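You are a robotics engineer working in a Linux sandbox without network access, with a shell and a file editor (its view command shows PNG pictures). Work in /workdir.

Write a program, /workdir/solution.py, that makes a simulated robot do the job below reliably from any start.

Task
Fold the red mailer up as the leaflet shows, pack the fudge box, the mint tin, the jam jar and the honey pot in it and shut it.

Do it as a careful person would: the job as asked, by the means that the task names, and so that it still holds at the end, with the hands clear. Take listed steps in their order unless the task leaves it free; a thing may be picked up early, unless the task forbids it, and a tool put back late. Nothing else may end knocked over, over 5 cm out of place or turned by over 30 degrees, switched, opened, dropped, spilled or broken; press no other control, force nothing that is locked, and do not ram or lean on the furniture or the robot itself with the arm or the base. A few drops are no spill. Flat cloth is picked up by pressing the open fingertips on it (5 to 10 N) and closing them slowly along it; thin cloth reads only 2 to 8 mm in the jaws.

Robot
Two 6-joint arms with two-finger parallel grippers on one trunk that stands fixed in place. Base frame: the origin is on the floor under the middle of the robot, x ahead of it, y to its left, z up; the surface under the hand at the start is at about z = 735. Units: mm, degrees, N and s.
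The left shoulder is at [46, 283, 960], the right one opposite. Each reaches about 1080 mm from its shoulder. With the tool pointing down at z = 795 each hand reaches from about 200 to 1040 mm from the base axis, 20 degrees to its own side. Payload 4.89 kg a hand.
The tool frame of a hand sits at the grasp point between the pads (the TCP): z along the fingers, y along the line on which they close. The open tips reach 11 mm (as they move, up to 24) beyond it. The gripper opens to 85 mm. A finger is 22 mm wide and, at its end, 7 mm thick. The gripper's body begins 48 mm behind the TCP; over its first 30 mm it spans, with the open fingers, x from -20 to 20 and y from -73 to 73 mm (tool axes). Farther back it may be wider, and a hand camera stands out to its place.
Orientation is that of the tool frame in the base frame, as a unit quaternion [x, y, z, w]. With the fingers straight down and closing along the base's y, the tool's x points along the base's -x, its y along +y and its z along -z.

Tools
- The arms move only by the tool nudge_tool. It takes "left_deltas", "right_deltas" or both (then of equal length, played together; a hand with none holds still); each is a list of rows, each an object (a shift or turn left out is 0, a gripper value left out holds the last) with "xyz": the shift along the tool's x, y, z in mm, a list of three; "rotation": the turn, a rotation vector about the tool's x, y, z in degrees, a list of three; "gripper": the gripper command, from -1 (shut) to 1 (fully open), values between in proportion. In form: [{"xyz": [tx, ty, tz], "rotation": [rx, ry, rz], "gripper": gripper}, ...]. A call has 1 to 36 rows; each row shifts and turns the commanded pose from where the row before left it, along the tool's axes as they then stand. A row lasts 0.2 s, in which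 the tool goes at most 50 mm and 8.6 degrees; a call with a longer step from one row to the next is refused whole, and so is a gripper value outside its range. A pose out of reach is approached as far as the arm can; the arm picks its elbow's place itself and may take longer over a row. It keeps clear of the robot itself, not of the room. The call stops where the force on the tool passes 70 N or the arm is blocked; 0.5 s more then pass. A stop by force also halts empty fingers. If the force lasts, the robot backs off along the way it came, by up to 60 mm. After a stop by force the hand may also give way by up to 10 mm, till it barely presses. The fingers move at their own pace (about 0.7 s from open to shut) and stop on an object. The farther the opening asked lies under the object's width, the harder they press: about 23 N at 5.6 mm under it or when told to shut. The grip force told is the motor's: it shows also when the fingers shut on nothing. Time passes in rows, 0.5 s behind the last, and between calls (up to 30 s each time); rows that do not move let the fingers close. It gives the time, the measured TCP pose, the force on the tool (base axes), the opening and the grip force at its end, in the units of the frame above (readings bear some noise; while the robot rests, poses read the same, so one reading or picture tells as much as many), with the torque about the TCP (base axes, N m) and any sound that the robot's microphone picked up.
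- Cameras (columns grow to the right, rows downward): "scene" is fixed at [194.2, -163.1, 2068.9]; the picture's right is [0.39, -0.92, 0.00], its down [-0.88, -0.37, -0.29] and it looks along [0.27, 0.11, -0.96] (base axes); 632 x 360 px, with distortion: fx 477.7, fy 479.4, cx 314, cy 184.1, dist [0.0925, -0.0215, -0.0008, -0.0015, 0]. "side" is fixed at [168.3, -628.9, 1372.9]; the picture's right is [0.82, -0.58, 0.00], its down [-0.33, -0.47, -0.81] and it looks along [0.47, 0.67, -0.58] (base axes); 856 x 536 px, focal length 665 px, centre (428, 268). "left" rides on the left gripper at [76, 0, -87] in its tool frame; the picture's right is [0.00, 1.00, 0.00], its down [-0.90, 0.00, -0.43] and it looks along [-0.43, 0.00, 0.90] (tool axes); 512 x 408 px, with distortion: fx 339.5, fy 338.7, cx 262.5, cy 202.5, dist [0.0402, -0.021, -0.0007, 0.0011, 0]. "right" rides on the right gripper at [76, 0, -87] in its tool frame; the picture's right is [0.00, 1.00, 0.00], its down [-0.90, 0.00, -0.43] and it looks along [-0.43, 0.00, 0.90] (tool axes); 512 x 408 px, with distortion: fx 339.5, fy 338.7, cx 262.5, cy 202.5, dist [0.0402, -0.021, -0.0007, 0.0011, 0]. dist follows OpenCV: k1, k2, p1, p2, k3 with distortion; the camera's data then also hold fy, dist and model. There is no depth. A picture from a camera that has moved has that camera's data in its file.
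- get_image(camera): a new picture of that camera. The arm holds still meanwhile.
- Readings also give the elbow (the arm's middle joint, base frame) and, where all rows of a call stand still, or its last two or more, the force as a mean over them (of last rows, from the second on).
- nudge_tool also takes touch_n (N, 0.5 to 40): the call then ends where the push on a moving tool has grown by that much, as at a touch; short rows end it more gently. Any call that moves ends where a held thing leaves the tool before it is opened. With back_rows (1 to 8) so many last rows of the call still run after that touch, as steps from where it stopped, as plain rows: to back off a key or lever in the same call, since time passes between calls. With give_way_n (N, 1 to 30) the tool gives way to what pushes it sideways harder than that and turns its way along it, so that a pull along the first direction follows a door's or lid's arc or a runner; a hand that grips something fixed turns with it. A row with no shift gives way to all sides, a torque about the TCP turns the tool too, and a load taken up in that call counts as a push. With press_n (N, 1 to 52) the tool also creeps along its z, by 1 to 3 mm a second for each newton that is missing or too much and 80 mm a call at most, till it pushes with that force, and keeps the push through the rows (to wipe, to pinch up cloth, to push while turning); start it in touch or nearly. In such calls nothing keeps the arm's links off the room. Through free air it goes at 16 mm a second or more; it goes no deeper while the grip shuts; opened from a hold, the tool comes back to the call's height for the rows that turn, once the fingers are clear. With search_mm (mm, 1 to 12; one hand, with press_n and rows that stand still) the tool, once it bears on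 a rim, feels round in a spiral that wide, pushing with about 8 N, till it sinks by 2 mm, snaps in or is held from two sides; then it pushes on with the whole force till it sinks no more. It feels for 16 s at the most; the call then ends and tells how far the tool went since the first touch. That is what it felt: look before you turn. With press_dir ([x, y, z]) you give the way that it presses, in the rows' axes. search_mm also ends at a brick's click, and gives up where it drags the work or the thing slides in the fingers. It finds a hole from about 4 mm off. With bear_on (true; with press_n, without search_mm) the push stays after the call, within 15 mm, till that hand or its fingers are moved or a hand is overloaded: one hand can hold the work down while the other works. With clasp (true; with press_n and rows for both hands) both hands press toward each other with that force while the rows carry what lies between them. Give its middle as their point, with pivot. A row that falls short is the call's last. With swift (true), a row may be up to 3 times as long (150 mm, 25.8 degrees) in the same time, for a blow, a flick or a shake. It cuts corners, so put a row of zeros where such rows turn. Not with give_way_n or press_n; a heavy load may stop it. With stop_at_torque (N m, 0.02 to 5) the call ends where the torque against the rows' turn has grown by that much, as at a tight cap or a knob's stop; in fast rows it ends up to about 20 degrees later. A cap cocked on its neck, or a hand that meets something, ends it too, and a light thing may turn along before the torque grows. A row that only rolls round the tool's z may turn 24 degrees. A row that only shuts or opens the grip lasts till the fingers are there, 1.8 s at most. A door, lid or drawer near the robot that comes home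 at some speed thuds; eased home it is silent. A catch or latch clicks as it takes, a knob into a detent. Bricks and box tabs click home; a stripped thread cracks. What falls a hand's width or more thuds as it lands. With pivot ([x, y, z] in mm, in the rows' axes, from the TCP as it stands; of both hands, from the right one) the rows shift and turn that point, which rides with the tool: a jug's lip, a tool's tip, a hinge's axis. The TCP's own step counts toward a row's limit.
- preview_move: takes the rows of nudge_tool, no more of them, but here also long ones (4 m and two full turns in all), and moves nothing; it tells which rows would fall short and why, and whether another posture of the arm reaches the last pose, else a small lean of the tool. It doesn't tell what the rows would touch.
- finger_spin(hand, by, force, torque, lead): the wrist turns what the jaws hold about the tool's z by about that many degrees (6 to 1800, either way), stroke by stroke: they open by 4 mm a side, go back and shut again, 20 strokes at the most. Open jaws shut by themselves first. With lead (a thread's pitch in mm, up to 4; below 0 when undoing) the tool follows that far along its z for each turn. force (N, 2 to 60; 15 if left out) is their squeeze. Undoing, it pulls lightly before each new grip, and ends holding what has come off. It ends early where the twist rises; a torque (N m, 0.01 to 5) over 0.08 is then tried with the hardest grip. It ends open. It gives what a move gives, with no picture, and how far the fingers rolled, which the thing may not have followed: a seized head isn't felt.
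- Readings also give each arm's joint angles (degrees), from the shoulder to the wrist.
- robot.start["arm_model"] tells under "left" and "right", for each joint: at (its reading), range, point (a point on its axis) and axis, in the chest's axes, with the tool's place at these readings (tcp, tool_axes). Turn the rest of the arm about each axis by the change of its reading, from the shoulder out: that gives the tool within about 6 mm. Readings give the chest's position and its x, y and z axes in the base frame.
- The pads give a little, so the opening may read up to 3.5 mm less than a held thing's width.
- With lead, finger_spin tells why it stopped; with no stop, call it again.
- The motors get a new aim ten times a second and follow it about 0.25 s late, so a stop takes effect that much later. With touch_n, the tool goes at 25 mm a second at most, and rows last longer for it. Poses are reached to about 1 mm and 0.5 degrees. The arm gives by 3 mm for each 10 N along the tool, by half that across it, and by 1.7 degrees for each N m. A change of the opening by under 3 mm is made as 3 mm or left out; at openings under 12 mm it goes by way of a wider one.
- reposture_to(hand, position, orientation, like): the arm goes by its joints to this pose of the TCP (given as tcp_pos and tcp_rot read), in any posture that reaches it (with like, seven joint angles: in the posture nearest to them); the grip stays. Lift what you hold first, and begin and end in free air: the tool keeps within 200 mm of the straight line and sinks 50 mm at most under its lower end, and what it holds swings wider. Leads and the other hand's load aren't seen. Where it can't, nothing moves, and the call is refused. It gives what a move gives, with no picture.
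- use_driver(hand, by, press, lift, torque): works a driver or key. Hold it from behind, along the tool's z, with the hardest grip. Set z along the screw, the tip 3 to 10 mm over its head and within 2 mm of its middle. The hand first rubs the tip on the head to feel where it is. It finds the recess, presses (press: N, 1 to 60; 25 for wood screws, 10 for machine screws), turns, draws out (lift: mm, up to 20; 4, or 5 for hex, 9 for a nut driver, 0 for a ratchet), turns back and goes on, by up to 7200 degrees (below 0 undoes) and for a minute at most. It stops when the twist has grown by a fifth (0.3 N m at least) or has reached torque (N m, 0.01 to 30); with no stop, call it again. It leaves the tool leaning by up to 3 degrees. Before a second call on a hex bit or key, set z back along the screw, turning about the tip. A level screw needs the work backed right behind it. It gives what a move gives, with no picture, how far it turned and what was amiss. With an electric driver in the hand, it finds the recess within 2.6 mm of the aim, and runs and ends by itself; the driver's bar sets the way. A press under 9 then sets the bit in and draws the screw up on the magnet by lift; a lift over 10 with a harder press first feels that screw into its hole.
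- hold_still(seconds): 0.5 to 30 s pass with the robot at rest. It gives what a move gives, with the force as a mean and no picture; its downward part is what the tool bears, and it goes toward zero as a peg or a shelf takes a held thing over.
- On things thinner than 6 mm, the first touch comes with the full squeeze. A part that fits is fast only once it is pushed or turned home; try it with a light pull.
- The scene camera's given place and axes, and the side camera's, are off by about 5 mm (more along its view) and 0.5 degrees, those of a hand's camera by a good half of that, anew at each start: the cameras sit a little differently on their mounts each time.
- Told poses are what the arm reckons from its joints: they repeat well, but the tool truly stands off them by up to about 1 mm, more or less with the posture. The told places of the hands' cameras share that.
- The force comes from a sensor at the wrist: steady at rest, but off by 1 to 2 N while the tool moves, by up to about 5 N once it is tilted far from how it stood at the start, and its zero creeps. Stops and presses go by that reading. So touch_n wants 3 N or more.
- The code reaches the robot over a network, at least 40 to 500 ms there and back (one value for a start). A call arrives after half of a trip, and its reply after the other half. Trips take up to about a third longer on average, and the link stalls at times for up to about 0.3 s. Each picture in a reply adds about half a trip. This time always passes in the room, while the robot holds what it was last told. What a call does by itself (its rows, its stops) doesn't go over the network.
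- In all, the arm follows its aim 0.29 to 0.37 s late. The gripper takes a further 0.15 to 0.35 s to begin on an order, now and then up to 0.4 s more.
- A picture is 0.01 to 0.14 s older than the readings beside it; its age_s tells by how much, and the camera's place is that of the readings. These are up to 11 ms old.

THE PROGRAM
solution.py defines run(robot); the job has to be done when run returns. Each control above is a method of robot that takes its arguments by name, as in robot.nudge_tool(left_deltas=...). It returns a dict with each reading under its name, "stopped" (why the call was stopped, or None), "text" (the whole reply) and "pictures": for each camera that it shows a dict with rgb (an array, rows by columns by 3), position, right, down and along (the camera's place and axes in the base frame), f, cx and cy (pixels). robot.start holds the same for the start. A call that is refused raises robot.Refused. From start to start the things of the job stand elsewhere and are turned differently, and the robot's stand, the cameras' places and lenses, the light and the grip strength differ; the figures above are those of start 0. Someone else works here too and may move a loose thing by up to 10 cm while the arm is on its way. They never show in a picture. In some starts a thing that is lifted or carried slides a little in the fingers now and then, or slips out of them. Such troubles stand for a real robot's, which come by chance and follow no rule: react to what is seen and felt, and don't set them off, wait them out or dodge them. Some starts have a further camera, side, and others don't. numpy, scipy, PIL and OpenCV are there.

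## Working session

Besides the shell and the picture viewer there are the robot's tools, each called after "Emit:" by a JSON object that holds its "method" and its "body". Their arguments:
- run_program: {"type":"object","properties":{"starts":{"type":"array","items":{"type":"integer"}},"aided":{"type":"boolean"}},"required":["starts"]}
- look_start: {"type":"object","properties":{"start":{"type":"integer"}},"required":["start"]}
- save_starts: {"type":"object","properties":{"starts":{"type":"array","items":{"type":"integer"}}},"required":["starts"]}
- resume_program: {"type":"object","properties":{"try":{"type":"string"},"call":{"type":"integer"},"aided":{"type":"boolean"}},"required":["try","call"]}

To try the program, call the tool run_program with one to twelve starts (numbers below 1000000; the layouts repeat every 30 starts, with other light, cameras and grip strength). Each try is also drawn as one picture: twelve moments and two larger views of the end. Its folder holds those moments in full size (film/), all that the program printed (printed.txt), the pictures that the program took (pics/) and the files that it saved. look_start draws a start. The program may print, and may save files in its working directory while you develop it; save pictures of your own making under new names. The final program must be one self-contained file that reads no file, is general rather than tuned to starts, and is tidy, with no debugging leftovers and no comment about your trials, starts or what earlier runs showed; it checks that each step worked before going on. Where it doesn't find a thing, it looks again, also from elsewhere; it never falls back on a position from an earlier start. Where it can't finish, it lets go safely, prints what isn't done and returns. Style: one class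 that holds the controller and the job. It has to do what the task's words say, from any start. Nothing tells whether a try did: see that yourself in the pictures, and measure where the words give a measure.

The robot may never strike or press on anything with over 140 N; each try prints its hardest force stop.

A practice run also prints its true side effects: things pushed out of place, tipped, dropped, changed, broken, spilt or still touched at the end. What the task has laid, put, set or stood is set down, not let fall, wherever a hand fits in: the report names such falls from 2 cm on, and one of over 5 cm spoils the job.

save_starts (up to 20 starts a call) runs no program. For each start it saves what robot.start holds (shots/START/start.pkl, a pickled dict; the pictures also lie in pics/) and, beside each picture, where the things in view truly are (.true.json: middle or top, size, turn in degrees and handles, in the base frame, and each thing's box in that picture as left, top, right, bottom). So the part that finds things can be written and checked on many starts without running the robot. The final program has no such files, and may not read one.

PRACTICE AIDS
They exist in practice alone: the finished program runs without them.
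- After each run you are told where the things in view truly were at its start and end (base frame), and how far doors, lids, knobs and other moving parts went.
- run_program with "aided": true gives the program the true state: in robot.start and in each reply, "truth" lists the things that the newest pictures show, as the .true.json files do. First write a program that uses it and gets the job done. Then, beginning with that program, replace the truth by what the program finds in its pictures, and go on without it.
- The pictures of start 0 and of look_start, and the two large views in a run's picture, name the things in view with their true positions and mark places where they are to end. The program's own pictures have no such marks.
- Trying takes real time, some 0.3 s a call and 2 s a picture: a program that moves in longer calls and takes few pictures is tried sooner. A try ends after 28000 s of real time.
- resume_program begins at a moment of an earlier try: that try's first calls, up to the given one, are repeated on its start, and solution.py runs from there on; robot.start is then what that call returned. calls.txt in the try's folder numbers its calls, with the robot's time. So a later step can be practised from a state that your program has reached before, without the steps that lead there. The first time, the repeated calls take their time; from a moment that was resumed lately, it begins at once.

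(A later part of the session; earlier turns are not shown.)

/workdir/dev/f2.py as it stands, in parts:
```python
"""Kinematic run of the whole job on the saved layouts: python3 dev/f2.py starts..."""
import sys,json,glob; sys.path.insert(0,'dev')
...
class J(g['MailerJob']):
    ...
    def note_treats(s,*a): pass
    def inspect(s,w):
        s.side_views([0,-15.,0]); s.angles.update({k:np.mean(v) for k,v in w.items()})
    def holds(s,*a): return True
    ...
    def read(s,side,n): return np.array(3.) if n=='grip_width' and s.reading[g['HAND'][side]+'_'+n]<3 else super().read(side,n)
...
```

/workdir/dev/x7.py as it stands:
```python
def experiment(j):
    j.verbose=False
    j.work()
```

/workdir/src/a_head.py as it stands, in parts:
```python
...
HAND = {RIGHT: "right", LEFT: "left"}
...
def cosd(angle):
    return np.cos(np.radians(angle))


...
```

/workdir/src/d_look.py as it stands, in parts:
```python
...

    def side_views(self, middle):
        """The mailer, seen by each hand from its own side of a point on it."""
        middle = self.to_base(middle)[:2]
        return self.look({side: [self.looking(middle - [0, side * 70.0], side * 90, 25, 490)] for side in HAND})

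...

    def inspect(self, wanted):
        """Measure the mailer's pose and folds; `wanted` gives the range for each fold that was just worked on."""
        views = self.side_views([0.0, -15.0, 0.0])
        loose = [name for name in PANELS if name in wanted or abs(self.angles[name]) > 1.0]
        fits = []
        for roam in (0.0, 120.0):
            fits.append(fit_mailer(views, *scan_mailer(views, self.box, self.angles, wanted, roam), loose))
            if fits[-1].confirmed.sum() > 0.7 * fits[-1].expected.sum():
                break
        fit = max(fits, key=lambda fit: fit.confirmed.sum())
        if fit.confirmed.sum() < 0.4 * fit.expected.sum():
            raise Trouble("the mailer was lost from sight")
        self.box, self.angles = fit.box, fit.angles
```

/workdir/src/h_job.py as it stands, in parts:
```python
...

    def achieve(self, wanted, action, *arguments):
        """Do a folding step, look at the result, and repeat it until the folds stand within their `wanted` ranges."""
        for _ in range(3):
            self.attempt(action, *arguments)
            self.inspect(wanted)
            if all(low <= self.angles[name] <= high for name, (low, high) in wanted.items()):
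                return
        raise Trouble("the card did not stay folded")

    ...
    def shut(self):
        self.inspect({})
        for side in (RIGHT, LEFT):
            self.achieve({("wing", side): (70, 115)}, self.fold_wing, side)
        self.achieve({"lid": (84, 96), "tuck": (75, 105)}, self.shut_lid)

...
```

```bash
cd /workdir && python3 - <<'E'
def sub(f,a,b,n=1):
    s=open(f).read(); assert s.count(a)>=1,(f,a); open(f,'w').write(s.replace(a,b) if n==0 else s.replace(a,b,n))
sub('src/d_look.py','def side_views(self, middle):','def side_views(self, middle, tilt=25.0):')
sub('src/d_look.py','side * 90, 25, 490)] for side in HAND})','side * 90, tilt, 490 * cosd(tilt - 25.0))] for side in HAND})')
sub('src/d_look.py','def inspect(self, wanted):','def inspect(self, wanted, tilt=25.0):')
sub('src/d_look.py','self.side_views([0.0, -15.0, 0.0])','self.side_views([0.0, -15.0, 0.0], tilt)')
sub('src/h_job.py','def achieve(self, wanted, action, *arguments):','def achieve(self, wanted, action, *arguments, tilt=25.0):')
sub('src/h_job.py','self.inspect(wanted)\n','self.inspect(wanted, tilt)\n')
sub('src/h_job.py','self.achieve({"lid": (84, 96), "tuck": (75, 105)}, self.shut_lid)','''# Seen from low down, a lid that is not quite shut stands out above the walls.
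        self.achieve({"lid": (85, 125), "tuck": (75, 105)}, self.shut_lid, tilt=55.0)''')
sub('dev/f2.py','''def inspect(s,w):
        s.side_views([0,-15.,0])''','''def inspect(s,w,tilt=25):
        s.side_views([0,-15.,0],tilt)''')
E
python3 build.py && python3 dev/f2.py 1,29 full 2>&1 | cut -c1-150 | grep -v "shift .*\]$"; python3 build.py dev/x7.py
```

```text
start 1 edge 334 [ 500. -107.  -62.]
   strokes 1
start 29 edge 483 [ 627.  -70. -105.]
   strokes 1
   ['fold_back_wall:842', 'attempt:1179', 'achieve:1187'] {'right j3': 15}
```

Emit:
{"method": "run_program", "body": {"starts": [33,35,48,55,56,34,43,47,59,40,51,58], "aided": true}}

```text
start 33: the program ran to its end; ended at 768 s after 360 calls; force stops 0; side effects: none; picture: runs/061_start33/film.png
truly, at the start (base frame, mm): red mailer middle [675.0, -59.0, 736.0], turned 0.0 degrees; fudge box middle [763.0, -297.0, 746.0], turned -153.0 degrees; red mailer inside top [675.0, -55.0, 738.0], turned 0.0 degrees; mint tin middle [708.0, -396.0, 747.0], turned 174.0 degrees; jam jar middle [535.0, 239.0, 753.0], turned 93.0 degrees; honey pot middle [701.0, 291.0, 753.0], turned -116.0 degrees; red mailer left lid wing middle [565.0, 127.0, 736.0], turned to 0.0 degrees (shut 90.0, open 0.0); red mailer left back ear middle [553.0, 33.0, 736.0], turned to 0.0 degrees (shut 90.0, open 0.0); red mailer lid middle [675.0, 126.0, 736.0], turned to -0.0 degrees (shut 90.0, open 0.0); red mailer front wall middle [675.0, -151.0, 736.0], turned to 0.0 degrees (shut 90.0, open 0.0); red mailer tuck flap middle [675.0, 213.0, 736.0], turned to -0.0 degrees (shut 90.0, open 0.0); red mailer back wall middle [675.0, 34.0, 736.0], turned to -0.0 degrees (shut 90.0, open 0.0); red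 mailer left front ear middle [553.0, -150.0, 736.0], turned to -0.0 degrees (shut 90.0, open 0.0); red mailer right front ear middle [797.0, -151.0, 736.0], turned to -0.0 degrees (shut 90.0, open 0.0); red mailer left outer wall middle [545.0, -59.0, 736.0], turned to 0.0 degrees (shut 90.0, open 0.0); red mailer left wall top middle [510.0, -59.0, 736.0], turned to 0.0 degrees (shut 90.0, open 0.0)
truly, at the end (base frame, mm): red mailer middle [545.0, -22.0, 736.0], turned -92.0 degrees; fudge box middle [518.0, -38.0, 749.0], turned -92.0 degrees; red mailer inside top [549.0, -22.0, 738.0], turned -92.0 degrees; mint tin middle [575.0, 3.0, 750.0], turned 171.0 degrees; jam jar middle [574.0, -58.0, 756.0], turned 90.0 degrees; honey pot middle [522.0, 24.0, 756.0], turned -124.0 degrees; red mailer left wall top middle [548.0, 73.0, 800.0], turned to 85.4 degrees (shut 90.0, open 0.0); red mailer right wall top middle [542.0, -118.0, 800.0], turned to 85.1 degrees (shut 90.0, open 0.0); red mailer left outer wall middle [548.0, 76.0, 768.0], turned to 89.6 degrees (shut 90.0, open 0.0); red mailer right outer wall middle [541.0, -121.0, 768.0], turned to 89.6 degrees (shut 90.0, open 0.0); red mailer left front ear middle [513.0, 74.0, 767.0], turned to 89.5 degrees (shut 90.0, open 0.0); red mailer right front ear middle [507.0, -116.0, 767.0], turned to 89.5 degrees (shut 90.0, open 0.0); red mailer left inner wall middle [548.0, 69.0, 769.0], turned to 93.9 degrees (shut 90.0, open 0.0); red mailer right inner wall middle [542.0, -114.0, 769.0], turned to 94.2 degrees (shut 90.0, open 0.0); red mailer left lid wing middle [548.0, 64.0, 774.0], turned to 91.6 degrees (shut 90.0, open 0.0); red mailer right lid wing middle [542.0, -108.0, 774.0], turned to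 92.1 degrees (shut 90.0, open 0.0)
truly, parts that move: red mailer left lid wing turns from 90 (shut) to 0 (open) degrees: 0 at the start, -1.6 to 158.6 on the way, 91.6 at the end; red mailer left back ear turns from 90 (shut) to 0 (open) degrees: 0 at the start, -43.4 to 164.6 on the way, 89.9 at the end; red mailer lid turns from 90 (shut) to 0 (open) degrees: -0 at the start, -18.2 to 91.2 on the way, 91.2 at the end; red mailer front wall turns from 90 (shut) to 0 (open) degrees: 0 at the start, 0 to 149.9 on the way, 89.4 at the end; red mailer tuck flap turns from 90 (shut) to 0 (open) degrees: -0 at the start, -23.3 to 110.1 on the way, 88.3 at the end; red mailer back wall turns from 90 (shut) to 0 (open) degrees: -0 at the start, -0.1 to 152.4 on the way, 91 at the end; red mailer left front ear turns from 90 (shut) to 0 (open) degrees: -0 at the start, -33.3 to 167.8 on the way, 89.5 at the end; red mailer right front ear turns from 90 (shut) to 0 (open) degrees: -0 at the start, -33.3 to 167.1 on the way, 89.5 at the end

start 35: the program ran to its end; ended at 801 s after 323 calls; force stops 0; side effects: none; picture: runs/061_start35/film.png
truly, at the start (base frame, mm): red mailer middle [635.0, -77.0, 736.0], turned -58.0 degrees; fudge box middle [618.0, -511.0, 746.0], turned 27.0 degrees; red mailer inside top [638.0, -75.0, 738.0], turned -58.0 degrees; mint tin middle [837.0, -344.0, 747.0], turned 54.0 degrees; jam jar middle [627.0, 256.0, 753.0], turned 16.0 degrees; honey pot middle [610.0, 178.0, 753.0], turned -109.0 degrees; red mailer left inner wall middle [529.0, 92.0, 736.0], turned to 0.0 degrees (shut 90.0, open 0.0); red mailer right front ear middle [622.0, -230.0, 736.0], turned to -0.0 degrees (shut 90.0,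 open 0.0); red mailer left back ear middle [648.0, 75.0, 736.0], turned to 0.0 degrees (shut 90.0, open 0.0); red mailer left wall top middle [547.0, 63.0, 736.0], turned to 0.0 degrees (shut 90.0, open 0.0); red mailer left lid wing middle [734.0, 115.0, 736.0], turned to 0.0 degrees (shut 90.0, open 0.0); red mailer left outer wall middle [566.0, 33.0, 736.0], turned to 0.0 degrees (shut 90.0, open 0.0); red mailer front wall middle [556.0, -126.0, 736.0], turned to 0.0 degrees (shut 90.0, open 0.0); red mailer right wall top middle [723.0, -217.0, 736.0], turned to 0.0 degrees (shut 90.0, open 0.0); red mailer right outer wall middle [704.0, -187.0, 736.0], turned to 0.0 degrees (shut 90.0, open 0.0); red mailer right inner wall middle [741.0, -246.0, 736.0], turned to 0.0 degrees (shut 90.0, open 0.0)
truly, at the end (base frame, mm): red mailer middle [585.0, -49.0, 736.0], turned -90.0 degrees; fudge box middle [556.0, -65.0, 749.0], turned 90.0 degrees; red mailer inside top [589.0, -49.0, 738.0], turned -90.0 degrees; mint tin middle [613.0, -23.0, 750.0], turned 54.0 degrees; jam jar middle [617.0, -84.0, 756.0], turned -45.0 degrees; honey pot middle [561.0, -4.0, 756.0], turned -109.0 degrees; red mailer left wall top middle [585.0, 46.0, 800.0], turned to 83.8 degrees (shut 90.0, open 0.0); red mailer right wall top middle [585.0, -144.0, 800.0], turned to 87.6 degrees (shut 90.0, open 0.0); red mailer left outer wall middle [585.0, 50.0, 768.0], turned to 89.6 degrees (shut 90.0, open 0.0); red mailer left front ear middle [551.0, 46.0, 767.0], turned to 89.5 degrees (shut 90.0, open 0.0); red mailer left inner wall middle [585.0, 42.0, 769.0], turned to 95.5 degrees (shut 90.0, open 0.0); red mailer right outer wall middle [585.0, -148.0, 768.0], turned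 to 89.6 degrees (shut 90.0, open 0.0); red mailer left lid wing middle [586.0, 37.0, 774.0], turned to 93.3 degrees (shut 90.0, open 0.0); red mailer left back ear middle [619.0, 46.0, 766.0], turned to 89.6 degrees (shut 90.0, open 0.0); red mailer right front ear middle [551.0, -144.0, 767.0], turned to 89.8 degrees (shut 90.0, open 0.0); red mailer right inner wall middle [585.0, -140.0, 769.0], turned to 91.8 degrees (shut 90.0, open 0.0)
truly, parts that move: red mailer left inner wall turns from 90 (shut) to 0 (open) degrees: 0 at the start, 0 to 139.6 on the way, 95.5 at the end; red mailer right front ear turns from 90 (shut) to 0 (open) degrees: -0 at the start, -29.2 to 171.2 on the way, 89.8 at the end; red mailer left back ear turns from 90 (shut) to 0 (open) degrees: 0 at the start, -45.5 to 163.8 on the way, 89.6 at the end; red mailer left wall top turns from 90 (shut) to 0 (open) degrees: 0 at the start, -0.7 to 86.1 on the way, 83.8 at the end; red mailer left lid wing turns from 90 (shut) to 0 (open) degrees: 0 at the start, -1.9 to 159.4 on the way, 93.3 at the end; red mailer left outer wall turns from 90 (shut) to 0 (open) degrees: 0 at the start, -1.1 to 90.5 on the way, 89.6 at the end; red mailer front wall turns from 90 (shut) to 0 (open) degrees: 0 at the start, -0.1 to 148.8 on the way, 89.4 at the end; red mailer right wall top turns from 90 (shut) to 0 (open) degrees: 0 at the start, 0 to 89.7 on the way, 87.6 at the end

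start 48: the program ran to its end; ended at 894 s after 377 calls; force stops 0; side effects: none; picture: runs/061_start48/film.png
truly, at the start (base frame, mm): red mailer middle [607.0, -13.0, 736.0], turned 99.0 degrees; fudge box middle [530.0, -286.0, 746.0], turned 57.0 degrees; red mailer inside top [604.0, -14.0, 738.0], turned 99.0 degrees; mint tin middle [521.0, -416.0, 747.0], turned 3.0 degrees; jam jar middle [420.0, 199.0, 753.0], turned 166.0 degrees; honey pot middle [573.0, 313.0, 753.0], turned -99.0 degrees; red mailer right inner wall middle [577.0, 184.0, 736.0], turned to 0.0 degrees (shut 90.0, open 0.0); red mailer right wall top middle [582.0, 150.0, 736.0], turned to 0.0 degrees (shut 90.0, open 0.0); red mailer right outer wall middle [588.0, 115.0, 736.0], turned to 0.0 degrees (shut 90.0, open 0.0); red mailer right back ear middle [498.0, 94.0, 736.0], turned to 0.0 degrees (shut 90.0, open 0.0); red mailer right front ear middle [679.0, 122.0, 736.0], turned to -0.0 degrees (shut 90.0, open 0.0); red mailer left inner wall middle [638.0, -210.0, 736.0], turned to 0.0 degrees (shut 90.0, open 0.0); red mailer left wall top middle [633.0, -176.0, 736.0], turned to 0.0 degrees (shut 90.0, open 0.0); red mailer right lid wing middle [407.0, 68.0, 736.0], turned to 0.0 degrees (shut 90.0, open 0.0); red mailer left outer wall middle [627.0, -141.0, 736.0], turned to 0.0 degrees (shut 90.0, open 0.0); red mailer left front ear middle [717.0, -120.0, 736.0], turned to -0.0 degrees (shut 90.0, open 0.0)
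truly, at the end (base frame, mm): red mailer middle [521.0, 9.0, 736.0], turned -91.0 degrees; fudge box middle [494.0, -6.0, 749.0], turned 90.0 degrees; red mailer inside top [525.0, 9.0, 738.0], turned -91.0 degrees; mint tin middle [551.0, 34.0, 750.0], turned -12.0 degrees; jam jar middle [553.0, -27.0, 756.0], turned -119.0 degrees; honey pot middle [498.0, 54.0, 756.0], turned -98.0 degrees; red mailer left wall top middle [522.0, 105.0, 799.0], turned to 91.5 degrees (shut 90.0, open 0.0); red mailer right wall top middle [520.0, -86.0, 800.0], turned to 87.3 degrees (shut 90.0, open 0.0); red mailer left outer wall middle [522.0, 108.0, 768.0], turned to 89.6 degrees (shut 90.0, open 0.0); red mailer left front ear middle [488.0, 105.0, 767.0], turned to 89.5 degrees (shut 90.0, open 0.0); red mailer left inner wall middle [522.0, 101.0, 768.0], turned to 87.8 degrees (shut 90.0, open 0.0); red mailer left lid wing middle [523.0, 95.0, 774.0], turned to 93.6 degrees (shut 90.0, open 0.0); red mailer left back ear middle [556.0, 104.0, 766.0], turned to 89.6 degrees (shut 90.0, open 0.0); red mailer right outer wall middle [520.0, -89.0, 768.0], turned to 89.6 degrees (shut 90.0, open 0.0); red mailer right front ear middle [486.0, -85.0, 767.0], turned to 90.0 degrees (shut 90.0, open 0.0); red mailer right inner wall middle [520.0, -82.0, 769.0], turned to 92.1 degrees (shut 90.0, open 0.0)
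truly, parts that move: red mailer right inner wall turns from 90 (shut) to 0 (open) degrees: 0 at the start, 0 to 138.4 on the way, 92.1 at the end; red mailer right wall top turns from 90 (shut) to 0 (open) degrees: 0 at the start, 0 to 90.5 on the way, 87.3 at the end; red mailer right outer wall turns from 90 (shut) to 0 (open) degrees: 0 at the start, -0.1 to 90.5 on the way, 89.6 at the end; red mailer right back ear turns from 90 (shut) to 0 (open) degrees: 0 at the start, -48.1 to 166.1 on the way, 90 at the end; red mailer right front ear turns from 90 (shut) to 0 (open) degrees: -0 at the start, -30.3 to 168.3 on the way, 90 at the end; red mailer left inner wall turns from 90 (shut) to 0 (open) degrees: 0 at the start, 0 to 138.1 on the way, 87.8 at the end; red mailer left wall top turns from 90 (shut) to 0 (open) degrees: 0 at the start, -0.6 to 94.1 on the way, 91.5 at the end; red mailer right lid wing turns from 90 (shut) to 0 (open) degrees: 0 at the start, 0 to 162.1 on the way, 93.9 at the end

start 55: the program ran to its end; ended at 988 s after 402 calls; force stops 0; side effects: none; picture: runs/061_start55/film.png
truly, at the start (base frame, mm): red mailer middle [426.0, -87.0, 736.0], turned -104.0 degrees; fudge box middle [613.0, -439.0, 746.0], turned 48.0 degrees; red mailer inside top [430.0, -87.0, 738.0], turned -104.0 degrees; mint tin middle [496.0, -323.0, 747.0], turned 178.0 degrees; jam jar middle [363.0, 159.0, 753.0], turned 170.0 degrees; honey pot middle [412.0, 335.0, 753.0], turned -172.0 degrees; red mailer left inner wall middle [474.0, 107.0, 736.0], turned to 0.0 degrees (shut 90.0, open 0.0); red mailer left wall top middle [465.0, 74.0, 736.0], turned to 0.0 degrees (shut 90.0, open 0.0); red mailer left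 back ear middle [544.0, 10.0, 736.0], turned to 0.0 degrees (shut 90.0, open 0.0); red mailer left outer wall middle [457.0, 40.0, 736.0], turned to 0.0 degrees (shut 90.0, open 0.0); red mailer left lid wing middle [632.0, -24.0, 736.0], turned to 0.0 degrees (shut 90.0, open 0.0); red mailer left front ear middle [366.0, 54.0, 736.0], turned to -0.0 degrees (shut 90.0, open 0.0); red mailer right back ear middle [486.0, -227.0, 736.0], turned to 0.0 degrees (shut 90.0, open 0.0); red mailer right inner wall middle [378.0, -280.0, 736.0], turned to 0.0 degrees (shut 90.0, open 0.0); red mailer right wall top middle [386.0, -247.0, 736.0], turned to 0.0 degrees (shut 90.0, open 0.0); red mailer right lid wing middle [580.0, -238.0, 736.0], turned to 0.0 degrees (shut 90.0, open 0.0)
truly, at the end (base frame, mm): red mailer middle [520.0, 2.0, 736.0], turned -91.0 degrees; fudge box middle [495.0, -13.0, 749.0], turned 88.0 degrees; red mailer inside top [524.0, 1.0, 738.0], turned -91.0 degrees; mint tin middle [550.0, 28.0, 750.0], turned -137.0 degrees; jam jar middle [550.0, -34.0, 756.0], turned 169.0 degrees; honey pot middle [503.0, 48.0, 756.0], turned -173.0 degrees; red mailer left lid wing middle [518.0, 87.0, 814.0], turned to 93.8 degrees (shut 90.0, open 0.0); red mailer right lid wing middle [515.0, -84.0, 814.0], turned to 93.2 degrees (shut 90.0, open 0.0); red mailer left wall top middle [522.0, 97.0, 800.0], turned to 87.9 degrees (shut 90.0, open 0.0); red mailer right wall top middle [518.0, -94.0, 800.0], turned to 83.2 degrees (shut 90.0, open 0.0)
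truly, parts that move: red mailer left inner wall turns from 90 (shut) to 0 (open) degrees: 0 at the start, 0 to 137 on the way, 91.4 at the end; red mailer left wall top turns from 90 (shut) to 0 (open) degrees: 0 at the start, -0.6 to 90.6 on the way, 87.9 at the end; red mailer left back ear turns from 90 (shut) to 0 (open) degrees: 0 at the start, -47.4 to 165.4 on the way, 89.7 at the end; red mailer left outer wall turns from 90 (shut) to 0 (open) degrees: 0 at the start, -0.9 to 90.5 on the way, 89.6 at the end; red mailer left lid wing turns from 90 (shut) to 0 (open) degrees: 0 at the start, -1.5 to 160.2 on the way, 93.8 at the end; red mailer left front ear turns from 90 (shut) to 0 (open) degrees: -0 at the start, -38 to 167.7 on the way, 89.6 at the end; red mailer right back ear turns from 90 (shut) to 0 (open) degrees: 0 at the start, -47.4 to 165.8 on the way, 90.1 at the end; red mailer right inner wall turns from 90 (shut) to 0 (open) degrees: 0 at the start, 0 to 138.4 on the way, 96.1 at the end

start 56: the program ran to its end; ended at 241 s after 174 calls; force stops 0; side effects: none; picture: runs/061_start56/film.png
truly, at the start (base frame, mm): red mailer middle [703.0, 75.0, 736.0], turned 21.0 degrees; fudge box middle [806.0, -176.0, 746.0], turned 130.0 degrees; red mailer inside top [702.0, 79.0, 738.0], turned 21.0 degrees; mint tin middle [698.0, -155.0, 747.0], turned 165.0 degrees; jam jar middle [827.0, 285.0, 753.0], turned -62.0 degrees; honey pot middle [694.0, 442.0, 753.0], turned 55.0 degrees; red mailer tuck flap middle [605.0, 329.0, 736.0], turned to -0.0 degrees (shut 90.0, open 0.0); red mailer lid middle [637.0, 247.0, 736.0], turned to -0.0 degrees (shut 90.0, open 0.0); red mailer left lid wing middle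 [533.0, 208.0, 736.0], turned to 0.0 degrees (shut 90.0, open 0.0); red mailer left front ear middle [622.0, -55.0, 736.0], turned to -0.0 degrees (shut 90.0, open 0.0); red mailer right lid wing middle [739.0, 288.0, 736.0], turned to 0.0 degrees (shut 90.0, open 0.0); red mailer back wall middle [670.0, 162.0, 736.0], turned to -0.0 degrees (shut 90.0, open 0.0); red mailer front wall middle [737.0, -11.0, 736.0], turned to 0.0 degrees (shut 90.0, open 0.0); red mailer left back ear middle [556.0, 117.0, 736.0], turned to 0.0 degrees (shut 90.0, open 0.0); red mailer left wall top middle [549.0, 16.0, 736.0], turned to 0.0 degrees (shut 90.0, open 0.0); red mailer right back ear middle [784.0, 205.0, 736.0], turned to 0.0 degrees (shut 90.0, open 0.0)
truly, at the end (base frame, mm): red mailer middle [575.0, -110.0, 737.0], turned 29.0 degrees; fudge box middle [808.0, -336.0, 746.0], turned 90.0 degrees; red mailer inside top [573.0, -107.0, 738.0], turned 29.0 degrees; mint tin middle [730.0, -425.0, 747.0], turned 165.0 degrees; jam jar middle [827.0, 285.0, 753.0], turned -62.0 degrees; honey pot middle [717.0, 475.0, 753.0], turned 55.0 degrees; red mailer left front ear middle [513.0, -250.0, 737.0], turned to 0.1 degrees (shut 90.0, open 0.0); red mailer left inner wall middle [401.0, -208.0, 736.0], turned to 0.0 degrees (shut 90.0, open 0.0); red mailer left wall top middle [431.0, -191.0, 736.0], turned to 0.0 degrees (shut 90.0, open 0.0)
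truly, parts that move: red mailer tuck flap turns from 90 (shut) to 0 (open) degrees: -0 at the start, -0 to 0.1 on the way, -0 at the end; red mailer lid turns from 90 (shut) to 0 (open) degrees: -0 at the start, -0 to -0 on the way, 0 at the end; red mailer left lid wing turns from 90 (shut) to 0 (open) degrees: 0 at the start, 0 to 0 on the way, 0 at the end; red mailer left front ear turns from 90 (shut) to 0 (open) degrees: -0 at the start, -0 to 0.2 on the way, 0.1 at the end; red mailer right lid wing turns from 90 (shut) to 0 (open) degrees: 0 at the start, 0 to 0 on the way, 0 at the end; red mailer back wall turns from 90 (shut) to 0 (open) degrees: -0 at the start, -0 to -0 on the way, -0 at the end; red mailer front wall turns from 90 (shut) to 0 (open) degrees: 0 at the start, 0 to 0 on the way, -0 at the end; red mailer left back ear turns from 90 (shut) to 0 (open) degrees: 0 at the start, 0 to 0 on the way, 0 at the end

start 34: the program ran to its end; ended at 313 s after 175 calls; force stops 0; side effects: none; picture: runs/061_start34/film.png
truly, at the start (base frame, mm): red mailer middle [673.0, -16.0, 736.0], turned 60.0 degrees; fudge box middle [474.0, -446.0, 746.0], turned -54.0 degrees; red mailer inside top [670.0, -14.0, 738.0], turned 60.0 degrees; mint tin middle [690.0, -382.0, 747.0], turned 31.0 degrees; jam jar middle [433.0, 235.0, 753.0], turned -135.0 degrees; honey pot middle [533.0, 309.0, 753.0], turned -152.0 degrees; red mailer left inner wall middle [572.0, -188.0, 736.0], turned to 0.0 degrees (shut 90.0, open 0.0); red mailer left wall top middle [589.0, -158.0, 736.0], turned to 0.0 degrees (shut 90.0, open 0.0); red mailer left front ear middle [690.0, -168.0, 736.0], turned to -0.0 degrees (shut 90.0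, open 0.0); red mailer left outer wall middle [607.0, -128.0, 736.0], turned to 0.0 degrees (shut 90.0, open 0.0); red mailer right lid wing middle [569.0, 173.0, 736.0], turned to 0.0 degrees (shut 90.0, open 0.0); red mailer tuck flap middle [438.0, 122.0, 736.0], turned to -0.0 degrees (shut 90.0, open 0.0); red mailer lid middle [514.0, 78.0, 736.0], turned to -0.0 degrees (shut 90.0, open 0.0); red mailer left back ear middle [532.0, -75.0, 736.0], turned to 0.0 degrees (shut 90.0, open 0.0); red mailer right back ear middle [656.0, 136.0, 736.0], turned to 0.0 degrees (shut 90.0, open 0.0); red mailer back wall middle [593.0, 31.0, 736.0], turned to -0.0 degrees (shut 90.0, open 0.0)
truly, at the end (base frame, mm): red mailer middle [549.0, -65.0, 737.0], turned -9.0 degrees; fudge box middle [474.0, -446.0, 746.0], turned -54.0 degrees; red mailer inside top [549.0, -61.0, 738.0], turned -9.0 degrees; mint tin middle [690.0, -382.0, 747.0], turned 31.0 degrees; jam jar middle [645.0, 400.0, 753.0], turned -135.0 degrees; honey pot middle [524.0, 400.0, 753.0], turned -152.0 degrees
truly, parts that move: red mailer left inner wall turns from 90 (shut) to 0 (open) degrees: 0 at the start, 0 to 0 on the way, 0 at the end; red mailer left wall top turns from 90 (shut) to 0 (open) degrees: 0 at the start, 0 to 0 on the way, 0 at the end; red mailer left front ear turns from 90 (shut) to 0 (open) degrees: -0 at the start, -0 to 0.2 on the way, 0.2 at the end; red mailer left outer wall turns from 90 (shut) to 0 (open) degrees: 0 at the start, 0 to 0 on the way, 0 at the end; red mailer right lid wing turns from 90 (shut) to 0 (open) degrees: 0 at the start, 0 to 0 on the way, 0 at the end; red mailer tuck flap turns from 90 (shut) to 0 (open) degrees: -0 at the start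, -0.1 to -0 on the way, -0.1 at the end; red mailer lid turns from 90 (shut) to 0 (open) degrees: -0 at the start, -0 to -0 on the way, 0 at the end; red mailer left back ear turns from 90 (shut) to 0 (open) degrees: 0 at the start, 0 to 0.1 on the way, 0.1 at the end

start 43: the program ran to its end; ended at 754 s after 337 calls; force stops 0; side effects: none; picture: runs/061_start43/film.png
truly, at the start (base frame, mm): red mailer middle [646.0, 82.0, 736.0], turned -174.0 degrees; fudge box middle [471.0, -294.0, 746.0], turned -168.0 degrees; red mailer inside top [647.0, 78.0, 738.0], turned -174.0 degrees; mint tin middle [457.0, -109.0, 747.0], turned -150.0 degrees; jam jar middle [727.0, 452.0, 753.0], turned -99.0 degrees; honey pot middle [529.0, 441.0, 753.0], turned -14.0 degrees; red mailer right lid wing middle [557.0, -114.0, 736.0], turned to 0.0 degrees (shut 90.0, open 0.0); red mailer tuck flap middle [676.0, -189.0, 736.0], turned to -0.0 degrees (shut 90.0, open 0.0); red mailer right back ear middle [535.0, -23.0, 736.0], turned to 0.0 degrees (shut 90.0, open 0.0); red mailer lid middle [666.0, -102.0, 736.0], turned to -0.0 degrees (shut 90.0, open 0.0); red mailer back wall middle [656.0, -11.0, 736.0], turned to -0.0 degrees (shut 90.0, open 0.0); red mailer right outer wall middle [517.0, 68.0, 736.0], turned to 0.0 degrees (shut 90.0, open 0.0); red mailer right wall top middle [482.0, 64.0, 736.0], turned to 0.0 degrees (shut 90.0, open 0.0); red mailer right inner wall middle [448.0, 60.0, 736.0], turned to 0.0 degrees (shut 90.0, open 0.0); red mailer left lid wing middle [776.0, -90.0, 736.0], turned to 0.0 degrees (shut 90.0, open 0.0); red mailer right front ear middle [515.0, 160.0, 736.0], turned to -0.0 degrees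 (shut 90.0, open 0.0)
truly, at the end (base frame, mm): red mailer middle [492.0, -3.0, 736.0], turned -95.0 degrees; fudge box middle [464.0, -15.0, 749.0], turned -95.0 degrees; red mailer inside top [496.0, -3.0, 738.0], turned -95.0 degrees; mint tin middle [528.0, 19.0, 750.0], turned -156.0 degrees; jam jar middle [523.0, -40.0, 756.0], turned -104.0 degrees; honey pot middle [476.0, 45.0, 756.0], turned -19.0 degrees; red mailer left wall top middle [501.0, 92.0, 800.0], turned to 88.1 degrees (shut 90.0, open 0.0); red mailer right wall top middle [484.0, -98.0, 800.0], turned to 87.0 degrees (shut 90.0, open 0.0); red mailer left front ear middle [467.0, 95.0, 767.0], turned to 89.5 degrees (shut 90.0, open 0.0); red mailer left outer wall middle [501.0, 95.0, 768.0], turned to 89.6 degrees (shut 90.0, open 0.0); red mailer left inner wall middle [501.0, 88.0, 769.0], turned to 91.2 degrees (shut 90.0, open 0.0); red mailer left lid wing middle [501.0, 83.0, 774.0], turned to 93.2 degrees (shut 90.0, open 0.0); red mailer right outer wall middle [483.0, -101.0, 768.0], turned to 89.6 degrees (shut 90.0, open 0.0); red mailer left back ear middle [535.0, 89.0, 766.0], turned to 89.6 degrees (shut 90.0, open 0.0); red mailer right back ear middle [517.0, -101.0, 766.0], turned to 89.6 degrees (shut 90.0, open 0.0); red mailer right inner wall middle [484.0, -94.0, 769.0], turned to 92.3 degrees (shut 90.0, open 0.0)
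truly, parts that move: red mailer right lid wing turns from 90 (shut) to 0 (open) degrees: 0 at the start, 0 to 161.2 on the way, 93.4 at the end; red mailer tuck flap turns from 90 (shut) to 0 (open) degrees: -0 at the start, -23.8 to 112.2 on the way, 88.1 at the end; red mailer right back ear turns from 90 (shut) to 0 (open) degrees: 0 at the start, -56.6 to 165.5 on the way, 89.6 at the end; red mailer lid turns from 90 (shut) to 0 (open) degrees: -0 at the start, -19.8 to 91.5 on the way, 91.5 at the end; red mailer back wall turns from 90 (shut) to 0 (open) degrees: -0 at the start, -0.1 to 156.3 on the way, 90.7 at the end; red mailer right outer wall turns from 90 (shut) to 0 (open) degrees: 0 at the start, -0.1 to 90.6 on the way, 89.6 at the end; red mailer right wall top turns from 90 (shut) to 0 (open) degrees: 0 at the start, 0 to 90 on the way, 87 at the end; red mailer right inner wall turns from 90 (shut) to 0 (open) degrees: 0 at the start, 0 to 138.6 on the way, 92.3 at the end

start 47: the program ran to its end; ended at 129 s after 75 calls; force stops 0; side effects: none; picture: runs/061_start47/film.png
truly, at the start (base frame, mm): red mailer middle [484.0, -23.0, 736.0], turned -87.0 degrees; fudge box middle [399.0, -291.0, 746.0], turned 69.0 degrees; red mailer inside top [488.0, -23.0, 738.0], turned -87.0 degrees; mint tin middle [447.0, -459.0, 747.0], turned 38.0 degrees; jam jar middle [398.0, 224.0, 753.0], turned -23.0 degrees; honey pot middle [472.0, 334.0, 753.0], turned -60.0 degrees; red mailer left lid wing middle [663.0, 99.0, 736.0], turned to 0.0 degrees (shut 90.0, open 0.0); red mailer left back ear middle [568.0, 105.0, 736.0], turned to 0.0 degrees (shut 90.0, open 0.0); red mailer lid middle [668.0, -12.0,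 736.0], turned to -0.0 degrees (shut 90.0, open 0.0); red mailer left wall top middle [474.0, 142.0, 736.0], turned to 0.0 degrees (shut 90.0, open 0.0); red mailer left inner wall middle [472.0, 176.0, 736.0], turned to 0.0 degrees (shut 90.0, open 0.0); red mailer left outer wall middle [476.0, 107.0, 736.0], turned to 0.0 degrees (shut 90.0, open 0.0); red mailer back wall middle [577.0, -17.0, 736.0], turned to -0.0 degrees (shut 90.0, open 0.0); red mailer tuck flap middle [756.0, -6.0, 736.0], turned to -0.0 degrees (shut 90.0, open 0.0); red mailer right inner wall middle [496.0, -222.0, 736.0], turned to 0.0 degrees (shut 90.0, open 0.0); red mailer left front ear middle [385.0, 94.0, 736.0], turned to -0.0 degrees (shut 90.0, open 0.0)
truly, at the end (base frame, mm): red mailer middle [484.0, -23.0, 736.0], turned -87.0 degrees; fudge box middle [399.0, -291.0, 746.0], turned 69.0 degrees; red mailer inside top [488.0, -23.0, 738.0], turned -87.0 degrees; mint tin middle [447.0, -459.0, 747.0], turned 38.0 degrees; jam jar middle [398.0, 224.0, 753.0], turned -23.0 degrees; honey pot middle [472.0, 334.0, 753.0], turned -60.0 degrees; red mailer right inner wall middle [496.0, -222.0, 736.0], turned to 0.0 degrees (shut 90.0, open 0.0)
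truly, parts that move: red mailer left lid wing turns from 90 (shut) to 0 (open) degrees: 0 at the start, 0 to 0 on the way, 0 at the end; red mailer left back ear turns from 90 (shut) to 0 (open) degrees: 0 at the start, 0 to 0 on the way, 0 at the end; red mailer lid turns from 90 (shut) to 0 (open) degrees: -0 at the start, -0 to -0 on the way, -0 at the end; red mailer left wall top turns from 90 (shut) to 0 (open) degrees: 0 at the start, 0 to 0 on the way, 0 at the end; red mailer left inner wall turns from 90 (shut) to 0 (open) degrees: 0 at the start, 0 to 0 on the way, 0 at the end; red mailer left outer wall turns from 90 (shut) to 0 (open) degrees: 0 at the start, 0 to 0 on the way, 0 at the end; red mailer back wall turns from 90 (shut) to 0 (open) degrees: -0 at the start, -0 to -0 on the way, -0 at the end; red mailer tuck flap turns from 90 (shut) to 0 (open) degrees: -0 at the start, -0 to -0 on the way, -0 at the end

start 59: the program ran to its end; ended at 778 s after 342 calls; force stops 0; side effects: none; picture: runs/061_start59/film.png
truly, at the start (base frame, mm): red mailer middle [627.0, -70.0, 736.0], turned -105.0 degrees; fudge box middle [595.0, -334.0, 746.0], turned 157.0 degrees; red mailer inside top [631.0, -71.0, 738.0], turned -105.0 degrees; mint tin middle [858.0, -343.0, 747.0], turned -158.0 degrees; jam jar middle [640.0, 252.0, 753.0], turned 70.0 degrees; honey pot middle [785.0, 184.0, 753.0], turned 102.0 degrees; red mailer right inner wall middle [576.0, -262.0, 736.0], turned to 0.0 degrees (shut 90.0, open 0.0); red mailer right back ear middle [684.0, -212.0, 736.0], turned to 0.0 degrees (shut 90.0, open 0.0); red mailer right wall top middle [585.0, -229.0, 736.0], turned to 0.0 degrees (shut 90.0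, open 0.0); red mailer right outer wall middle [594.0, -195.0, 736.0], turned to 0.0 degrees (shut 90.0, open 0.0); red mailer left front ear middle [569.0, 72.0, 736.0], turned to -0.0 degrees (shut 90.0, open 0.0); red mailer right lid wing middle [778.0, -224.0, 736.0], turned to 0.0 degrees (shut 90.0, open 0.0); red mailer left inner wall middle [678.0, 123.0, 736.0], turned to 0.0 degrees (shut 90.0, open 0.0); red mailer left wall top middle [669.0, 90.0, 736.0], turned to 0.0 degrees (shut 90.0, open 0.0); red mailer left outer wall middle [660.0, 56.0, 736.0], turned to 0.0 degrees (shut 90.0, open 0.0); red mailer right front ear middle [507.0, -165.0, 736.0], turned to -0.0 degrees (shut 90.0, open 0.0)
truly, at the end (base frame, mm): red mailer middle [587.0, -61.0, 736.0], turned -93.0 degrees; fudge box middle [559.0, -73.0, 749.0], turned 87.0 degrees; red mailer inside top [591.0, -61.0, 738.0], turned -93.0 degrees; mint tin middle [616.0, -34.0, 750.0], turned -161.0 degrees; jam jar middle [613.0, -97.0, 756.0], turned 67.0 degrees; honey pot middle [564.0, -13.0, 756.0], turned 99.0 degrees; red mailer right wall top middle [582.0, -156.0, 800.0], turned to 82.5 degrees (shut 90.0, open 0.0); red mailer left wall top middle [591.0, 35.0, 800.0], turned to 89.4 degrees (shut 90.0, open 0.0); red mailer right outer wall middle [582.0, -159.0, 768.0], turned to 89.6 degrees (shut 90.0, open 0.0); red mailer left outer wall middle [592.0, 38.0, 768.0], turned to 89.6 degrees (shut 90.0, open 0.0); red mailer left front ear middle [557.0, 36.0, 767.0], turned to 89.5 degrees (shut 90.0, open 0.0); red mailer right inner wall middle [582.0, -152.0, 769.0], turned to 96.8 degrees (shut 90.0, open 0.0); red mailer right front ear middle [548.0, -154.0, 767.0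], turned to 90.0 degrees (shut 90.0, open 0.0); red mailer right back ear middle [616.0, -157.0, 766.0], turned to 89.9 degrees (shut 90.0, open 0.0); red mailer right lid wing middle [583.0, -145.0, 774.0], turned to 95.0 degrees (shut 90.0, open 0.0); red mailer left inner wall middle [591.0, 31.0, 769.0], turned to 90.0 degrees (shut 90.0, open 0.0)
truly, parts that move: red mailer right inner wall turns from 90 (shut) to 0 (open) degrees: 0 at the start, 0 to 137.8 on the way, 96.8 at the end; red mailer right back ear turns from 90 (shut) to 0 (open) degrees: 0 at the start, -43.7 to 166.1 on the way, 89.9 at the end; red mailer right wall top turns from 90 (shut) to 0 (open) degrees: 0 at the start, 0 to 84.2 on the way, 82.5 at the end; red mailer right outer wall turns from 90 (shut) to 0 (open) degrees: 0 at the start, -0.1 to 90.5 on the way, 89.6 at the end; red mailer left front ear turns from 90 (shut) to 0 (open) degrees: -0 at the start, -28.5 to 168.7 on the way, 89.5 at the end; red mailer right lid wing turns from 90 (shut) to 0 (open) degrees: 0 at the start, 0 to 163.4 on the way, 95 at the end; red mailer left inner wall turns from 90 (shut) to 0 (open) degrees: 0 at the start, 0 to 139.3 on the way, 90 at the end; red mailer left wall top turns from 90 (shut) to 0 (open) degrees: 0 at the start, -0.6 to 91.9 on the way, 89.4 at the end

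start 40: the program ran to its end; ended at 733 s after 352 calls; force stops 0; side effects: none; picture: runs/061_start40/film.png
truly, at the start (base frame, mm): red mailer middle [665.0, 45.0, 736.0], turned -160.0 degrees; fudge box middle [634.0, -293.0, 746.0], turned -12.0 degrees; red mailer inside top [667.0, 41.0, 738.0], turned -160.0 degrees; mint tin middle [516.0, -197.0, 747.0], turned 176.0 degrees; jam jar middle [507.0, 243.0, 753.0], turned -13.0 degrees; honey pot middle [616.0, 383.0, 753.0], turned 109.0 degrees; red mailer tuck flap middle [759.0, -210.0, 736.0], turned to -0.0 degrees (shut 90.0, open 0.0); red mailer right lid wing middle [625.0, -167.0, 736.0], turned to 0.0 degrees (shut 90.0, open 0.0); red mailer lid middle [729.0, -128.0, 736.0], turned to -0.0 degrees (shut 90.0, open 0.0); red mailer left front ear middle [749.0, 173.0, 736.0], turned to -0.0 degrees (shut 90.0, open 0.0); red mailer front wall middle [634.0, 132.0, 736.0], turned to 0.0 degrees (shut 90.0, open 0.0); red mailer right back ear middle [582.0, -83.0, 736.0], turned to 0.0 degrees (shut 90.0, open 0.0); red mailer back wall middle [697.0, -42.0, 736.0], turned to -0.0 degrees (shut 90.0, open 0.0); red mailer left lid wing middle [833.0, -91.0, 736.0], turned to 0.0 degrees (shut 90.0, open 0.0); red mailer right front ear middle [519.0, 89.0, 736.0], turned to -0.0 degrees (shut 90.0, open 0.0); red mailer left back ear middle [812.0, 1.0, 736.0], turned to 0.0 degrees (shut 90.0, open 0.0)
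truly, at the end (base frame, mm): red mailer middle [535.0, -28.0, 736.0], turned -94.0 degrees; fudge box middle [506.0, -41.0, 749.0], turned -95.0 degrees; red mailer inside top [539.0, -28.0, 738.0], turned -94.0 degrees; mint tin middle [565.0, -3.0, 750.0], turned 144.0 degrees; jam jar middle [561.0, -64.0, 756.0], turned 25.0 degrees; honey pot middle [513.0, 19.0, 756.0], turned 109.0 degrees; red mailer left wall top middle [542.0, 67.0, 800.0], turned to 86.2 degrees (shut 90.0, open 0.0); red mailer right wall top middle [527.0, -123.0, 800.0], turned to 87.9 degrees (shut 90.0, open 0.0); red mailer left outer wall middle [543.0, 71.0, 768.0], turned to 89.6 degrees (shut 90.0, open 0.0); red mailer left front ear middle [508.0, 70.0, 767.0], turned to 89.5 degrees (shut 90.0, open 0.0); red mailer left inner wall middle [542.0, 63.0, 769.0], turned to 93.2 degrees (shut 90.0, open 0.0); red mailer left lid wing middle [542.0, 58.0, 774.0], turned to 92.9 degrees (shut 90.0, open 0.0); red mailer right outer wall middle [527.0, -126.0, 768.0], turned to 89.6 degrees (shut 90.0, open 0.0); red mailer left back ear middle [576.0, 65.0, 766.0], turned to 89.6 degrees (shut 90.0, open 0.0); red mailer right inner wall middle [528.0, -119.0, 769.0], turned to 91.5 degrees (shut 90.0, open 0.0); red mailer right back ear middle [561.0, -125.0, 766.0], turned to 89.6 degrees (shut 90.0, open 0.0)
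truly, parts that move: red mailer tuck flap turns from 90 (shut) to 0 (open) degrees: -0 at the start, -22.8 to 111.6 on the way, 88.2 at the end; red mailer right lid wing turns from 90 (shut) to 0 (open) degrees: 0 at the start, 0 to 160.9 on the way, 92.7 at the end; red mailer lid turns from 90 (shut) to 0 (open) degrees: -0 at the start, -16.4 to 91.3 on the way, 91.3 at the end; red mailer left front ear turns from 90 (shut) to 0 (open) degrees: -0 at the start, -31.7 to 169.7 on the way, 89.5 at the end; red mailer front wall turns from 90 (shut) to 0 (open) degrees: 0 at the start, 0 to 149.5 on the way, 89.3 at the end; red mailer right back ear turns from 90 (shut) to 0 (open) degrees: 0 at the start, -39.2 to 164.7 on the way, 89.6 at the end; red mailer back wall turns from 90 (shut) to 0 (open) degrees: -0 at the start, -0.1 to 151.2 on the way, 90.9 at the end; red mailer left lid wing turns from 90 (shut) to 0 (open) degrees: 0 at the start, -1.6 to 161.1 on the way, 92.9 at the end

start 51: the program ran to its end; ended at 540 s after 265 calls; force stops 0; side effects: pressed on porch wall east with the arm or base; picture: runs/061_start51/film.png
truly, at the start (base frame, mm): red mailer middle [573.0, -70.0, 736.0], turned -68.0 degrees; fudge box middle [490.0, -489.0, 746.0], turned 176.0 degrees; red mailer inside top [576.0, -69.0, 738.0], turned -68.0 degrees; mint tin middle [568.0, -407.0, 747.0], turned 17.0 degrees; jam jar middle [426.0, 145.0, 753.0], turned -131.0 degrees; honey pot middle [536.0, 183.0, 753.0], turned 145.0 degrees; red mailer left back ear middle [613.0, 77.0, 736.0], turned to 0.0 degrees (shut 90.0, open 0.0); red mailer left inner wall middle [500.0, 115.0, 736.0], turned to -0.0 degrees (shut 90.0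, open 0.0); red mailer left wall top middle [512.0, 83.0, 736.0], turned to -0.0 degrees (shut 90.0, open 0.0); red mailer left outer wall middle [525.0, 51.0, 736.0], turned to -0.0 degrees (shut 90.0, open 0.0); red mailer right inner wall middle [646.0, -256.0, 736.0], turned to 0.0 degrees (shut 90.0, open 0.0); red mailer left lid wing middle [705.0, 100.0, 736.0], turned to 0.0 degrees (shut 90.0, open 0.0); red mailer right front ear middle [532.0, -218.0, 737.0], turned to -0.0 degrees (shut 90.0, open 0.0); red mailer right wall top middle [633.0, -224.0, 736.0], turned to 0.0 degrees (shut 90.0, open 0.0); red mailer right outer wall middle [620.0, -191.0, 736.0], turned to 0.0 degrees (shut 90.0, open 0.0); red mailer left front ear middle [442.0, 10.0, 737.0], turned to -0.0 degrees (shut 90.0, open 0.0)
truly, at the end (base frame, mm): red mailer middle [573.0, -70.0, 736.0], turned -68.0 degrees; fudge box middle [490.0, -489.0, 746.0], turned 176.0 degrees; red mailer inside top [576.0, -69.0, 738.0], turned -68.0 degrees; mint tin middle [568.0, -407.0, 747.0], turned 17.0 degrees; jam jar middle [469.0, 400.0, 753.0], turned -131.0 degrees; honey pot middle [679.0, 279.0, 753.0], turned 149.0 degrees; red mailer right front ear middle [532.0, -218.0, 737.0], turned to -0.0 degrees (shut 90.0, open 0.0)
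truly, parts that move: red mailer left back ear turns from 90 (shut) to 0 (open) degrees: 0 at the start, 0 to 0 on the way, 0 at the end; red mailer left inner wall turns from 90 (shut) to 0 (open) degrees: -0 at the start, -0 to -0 on the way, 0 at the end; red mailer left wall top turns from 90 (shut) to 0 (open) degrees: -0 at the start, -0 to -0 on the way, -0 at the end; red mailer left outer wall turns from 90 (shut) to 0 (open) degrees: -0 at the start, -0 to -0 on the way, 0 at the end; red mailer right inner wall turns from 90 (shut) to 0 (open) degrees: 0 at the start, 0 to 0 on the way, 0 at the end; red mailer left lid wing turns from 90 (shut) to 0 (open) degrees: 0 at the start, 0 to 0 on the way, 0 at the end; red mailer right front ear turns from 90 (shut) to 0 (open) degrees: -0 at the start, -0 to -0 on the way, -0 at the end; red mailer right wall top turns from 90 (shut) to 0 (open) degrees: 0 at the start, 0 to 0 on the way, 0 at the end

start 58: the program ran to its end; ended at 676 s after 313 calls; force stops 0; side effects: none; picture: runs/061_start58/film.png
truly, at the start (base frame, mm): red mailer middle [606.0, -190.0, 736.0], turned -26.0 degrees; fudge box middle [450.0, -344.0, 746.0], turned -132.0 degrees; red mailer inside top [608.0, -186.0, 738.0], turned -26.0 degrees; mint tin middle [625.0, -449.0, 747.0], turned 60.0 degrees; jam jar middle [403.0, 90.0, 753.0], turned -121.0 degrees; honey pot middle [584.0, 137.0, 753.0], turned -116.0 degrees; red mailer left lid wing middle [588.0, 25.0, 736.0], turned to 0.0 degrees (shut 90.0, open 0.0); red mailer tuck flap middle [726.0, 55.0, 736.0], turned to -0.0 degrees (shut 90.0, open 0.0); red mailer lid middle [687.0, -24.0, 736.0], turned to -0.0 degrees (shut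 90.0, open 0.0); red mailer left back ear middle [536.0, -54.0, 736.0], turned to 0.0 degrees (shut 90.0, open 0.0); red mailer right front ear middle [675.0, -326.0, 736.0], turned to -0.0 degrees (shut 90.0, open 0.0); red mailer back wall middle [647.0, -106.0, 736.0], turned to -0.0 degrees (shut 90.0, open 0.0); red mailer front wall middle [565.0, -273.0, 736.0], turned to 0.0 degrees (shut 90.0, open 0.0); red mailer right lid wing middle [787.0, -72.0, 736.0], turned to 0.0 degrees (shut 90.0, open 0.0); red mailer left outer wall middle [489.0, -133.0, 736.0], turned to 0.0 degrees (shut 90.0, open 0.0); red mailer right outer wall middle [723.0, -247.0, 736.0], turned to 0.0 degrees (shut 90.0, open 0.0)
truly, at the end (base frame, mm): red mailer middle [507.0, -6.0, 736.0], turned -92.0 degrees; fudge box middle [481.0, -21.0, 749.0], turned -92.0 degrees; red mailer inside top [511.0, -6.0, 738.0], turned -92.0 degrees; mint tin middle [537.0, 19.0, 750.0], turned 58.0 degrees; jam jar middle [477.0, 400.0, 753.0], turned -121.0 degrees; honey pot middle [688.0, 325.0, 753.0], turned -117.0 degrees; red mailer right lid wing middle [564.0, -119.0, 860.0], turned to 0.3 degrees (shut 90.0, open 0.0); red mailer left lid wing middle [573.0, 102.0, 860.0], turned to -1.4 degrees (shut 90.0, open 0.0); red mailer tuck flap middle [566.0, -8.0, 947.0], turned to 3.7 degrees (shut 90.0, open 0.0); red mailer right wall top middle [504.0, -101.0, 799.0], turned to 92.5 degrees (shut 90.0, open 0.0); red mailer left wall top middle [511.0, 89.0, 799.0], turned to 91.6 degrees (shut 90.0, open 0.0)
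truly, parts that move: red mailer left lid wing turns from 90 (shut) to 0 (open) degrees: 0 at the start, -2 to 0.8 on the way, -1.4 at the end; red mailer tuck flap turns from 90 (shut) to 0 (open) degrees: -0 at the start, -24 to 89.5 on the way, 3.7 at the end; red mailer lid turns from 90 (shut) to 0 (open) degrees: -0 at the start, -0.4 to 6.9 on the way, -0.4 at the end; red mailer left back ear turns from 90 (shut) to 0 (open) degrees: 0 at the start, -43.2 to 165.7 on the way, 89.9 at the end; red mailer right front ear turns from 90 (shut) to 0 (open) degrees: -0 at the start, -31.7 to 167.1 on the way, 89.5 at the end; red mailer back wall turns from 90 (shut) to 0 (open) degrees: -0 at the start, -0.1 to 152.4 on the way, 90.5 at the end; red mailer front wall turns from 90 (shut) to 0 (open) degrees: 0 at the start, 0 to 149.5 on the way, 89.4 at the end; red mailer right lid wing turns from 90 (shut) to 0 (open) degrees: 0 at the start, 0 to 0.3 on the way, 0.3 at the end
```

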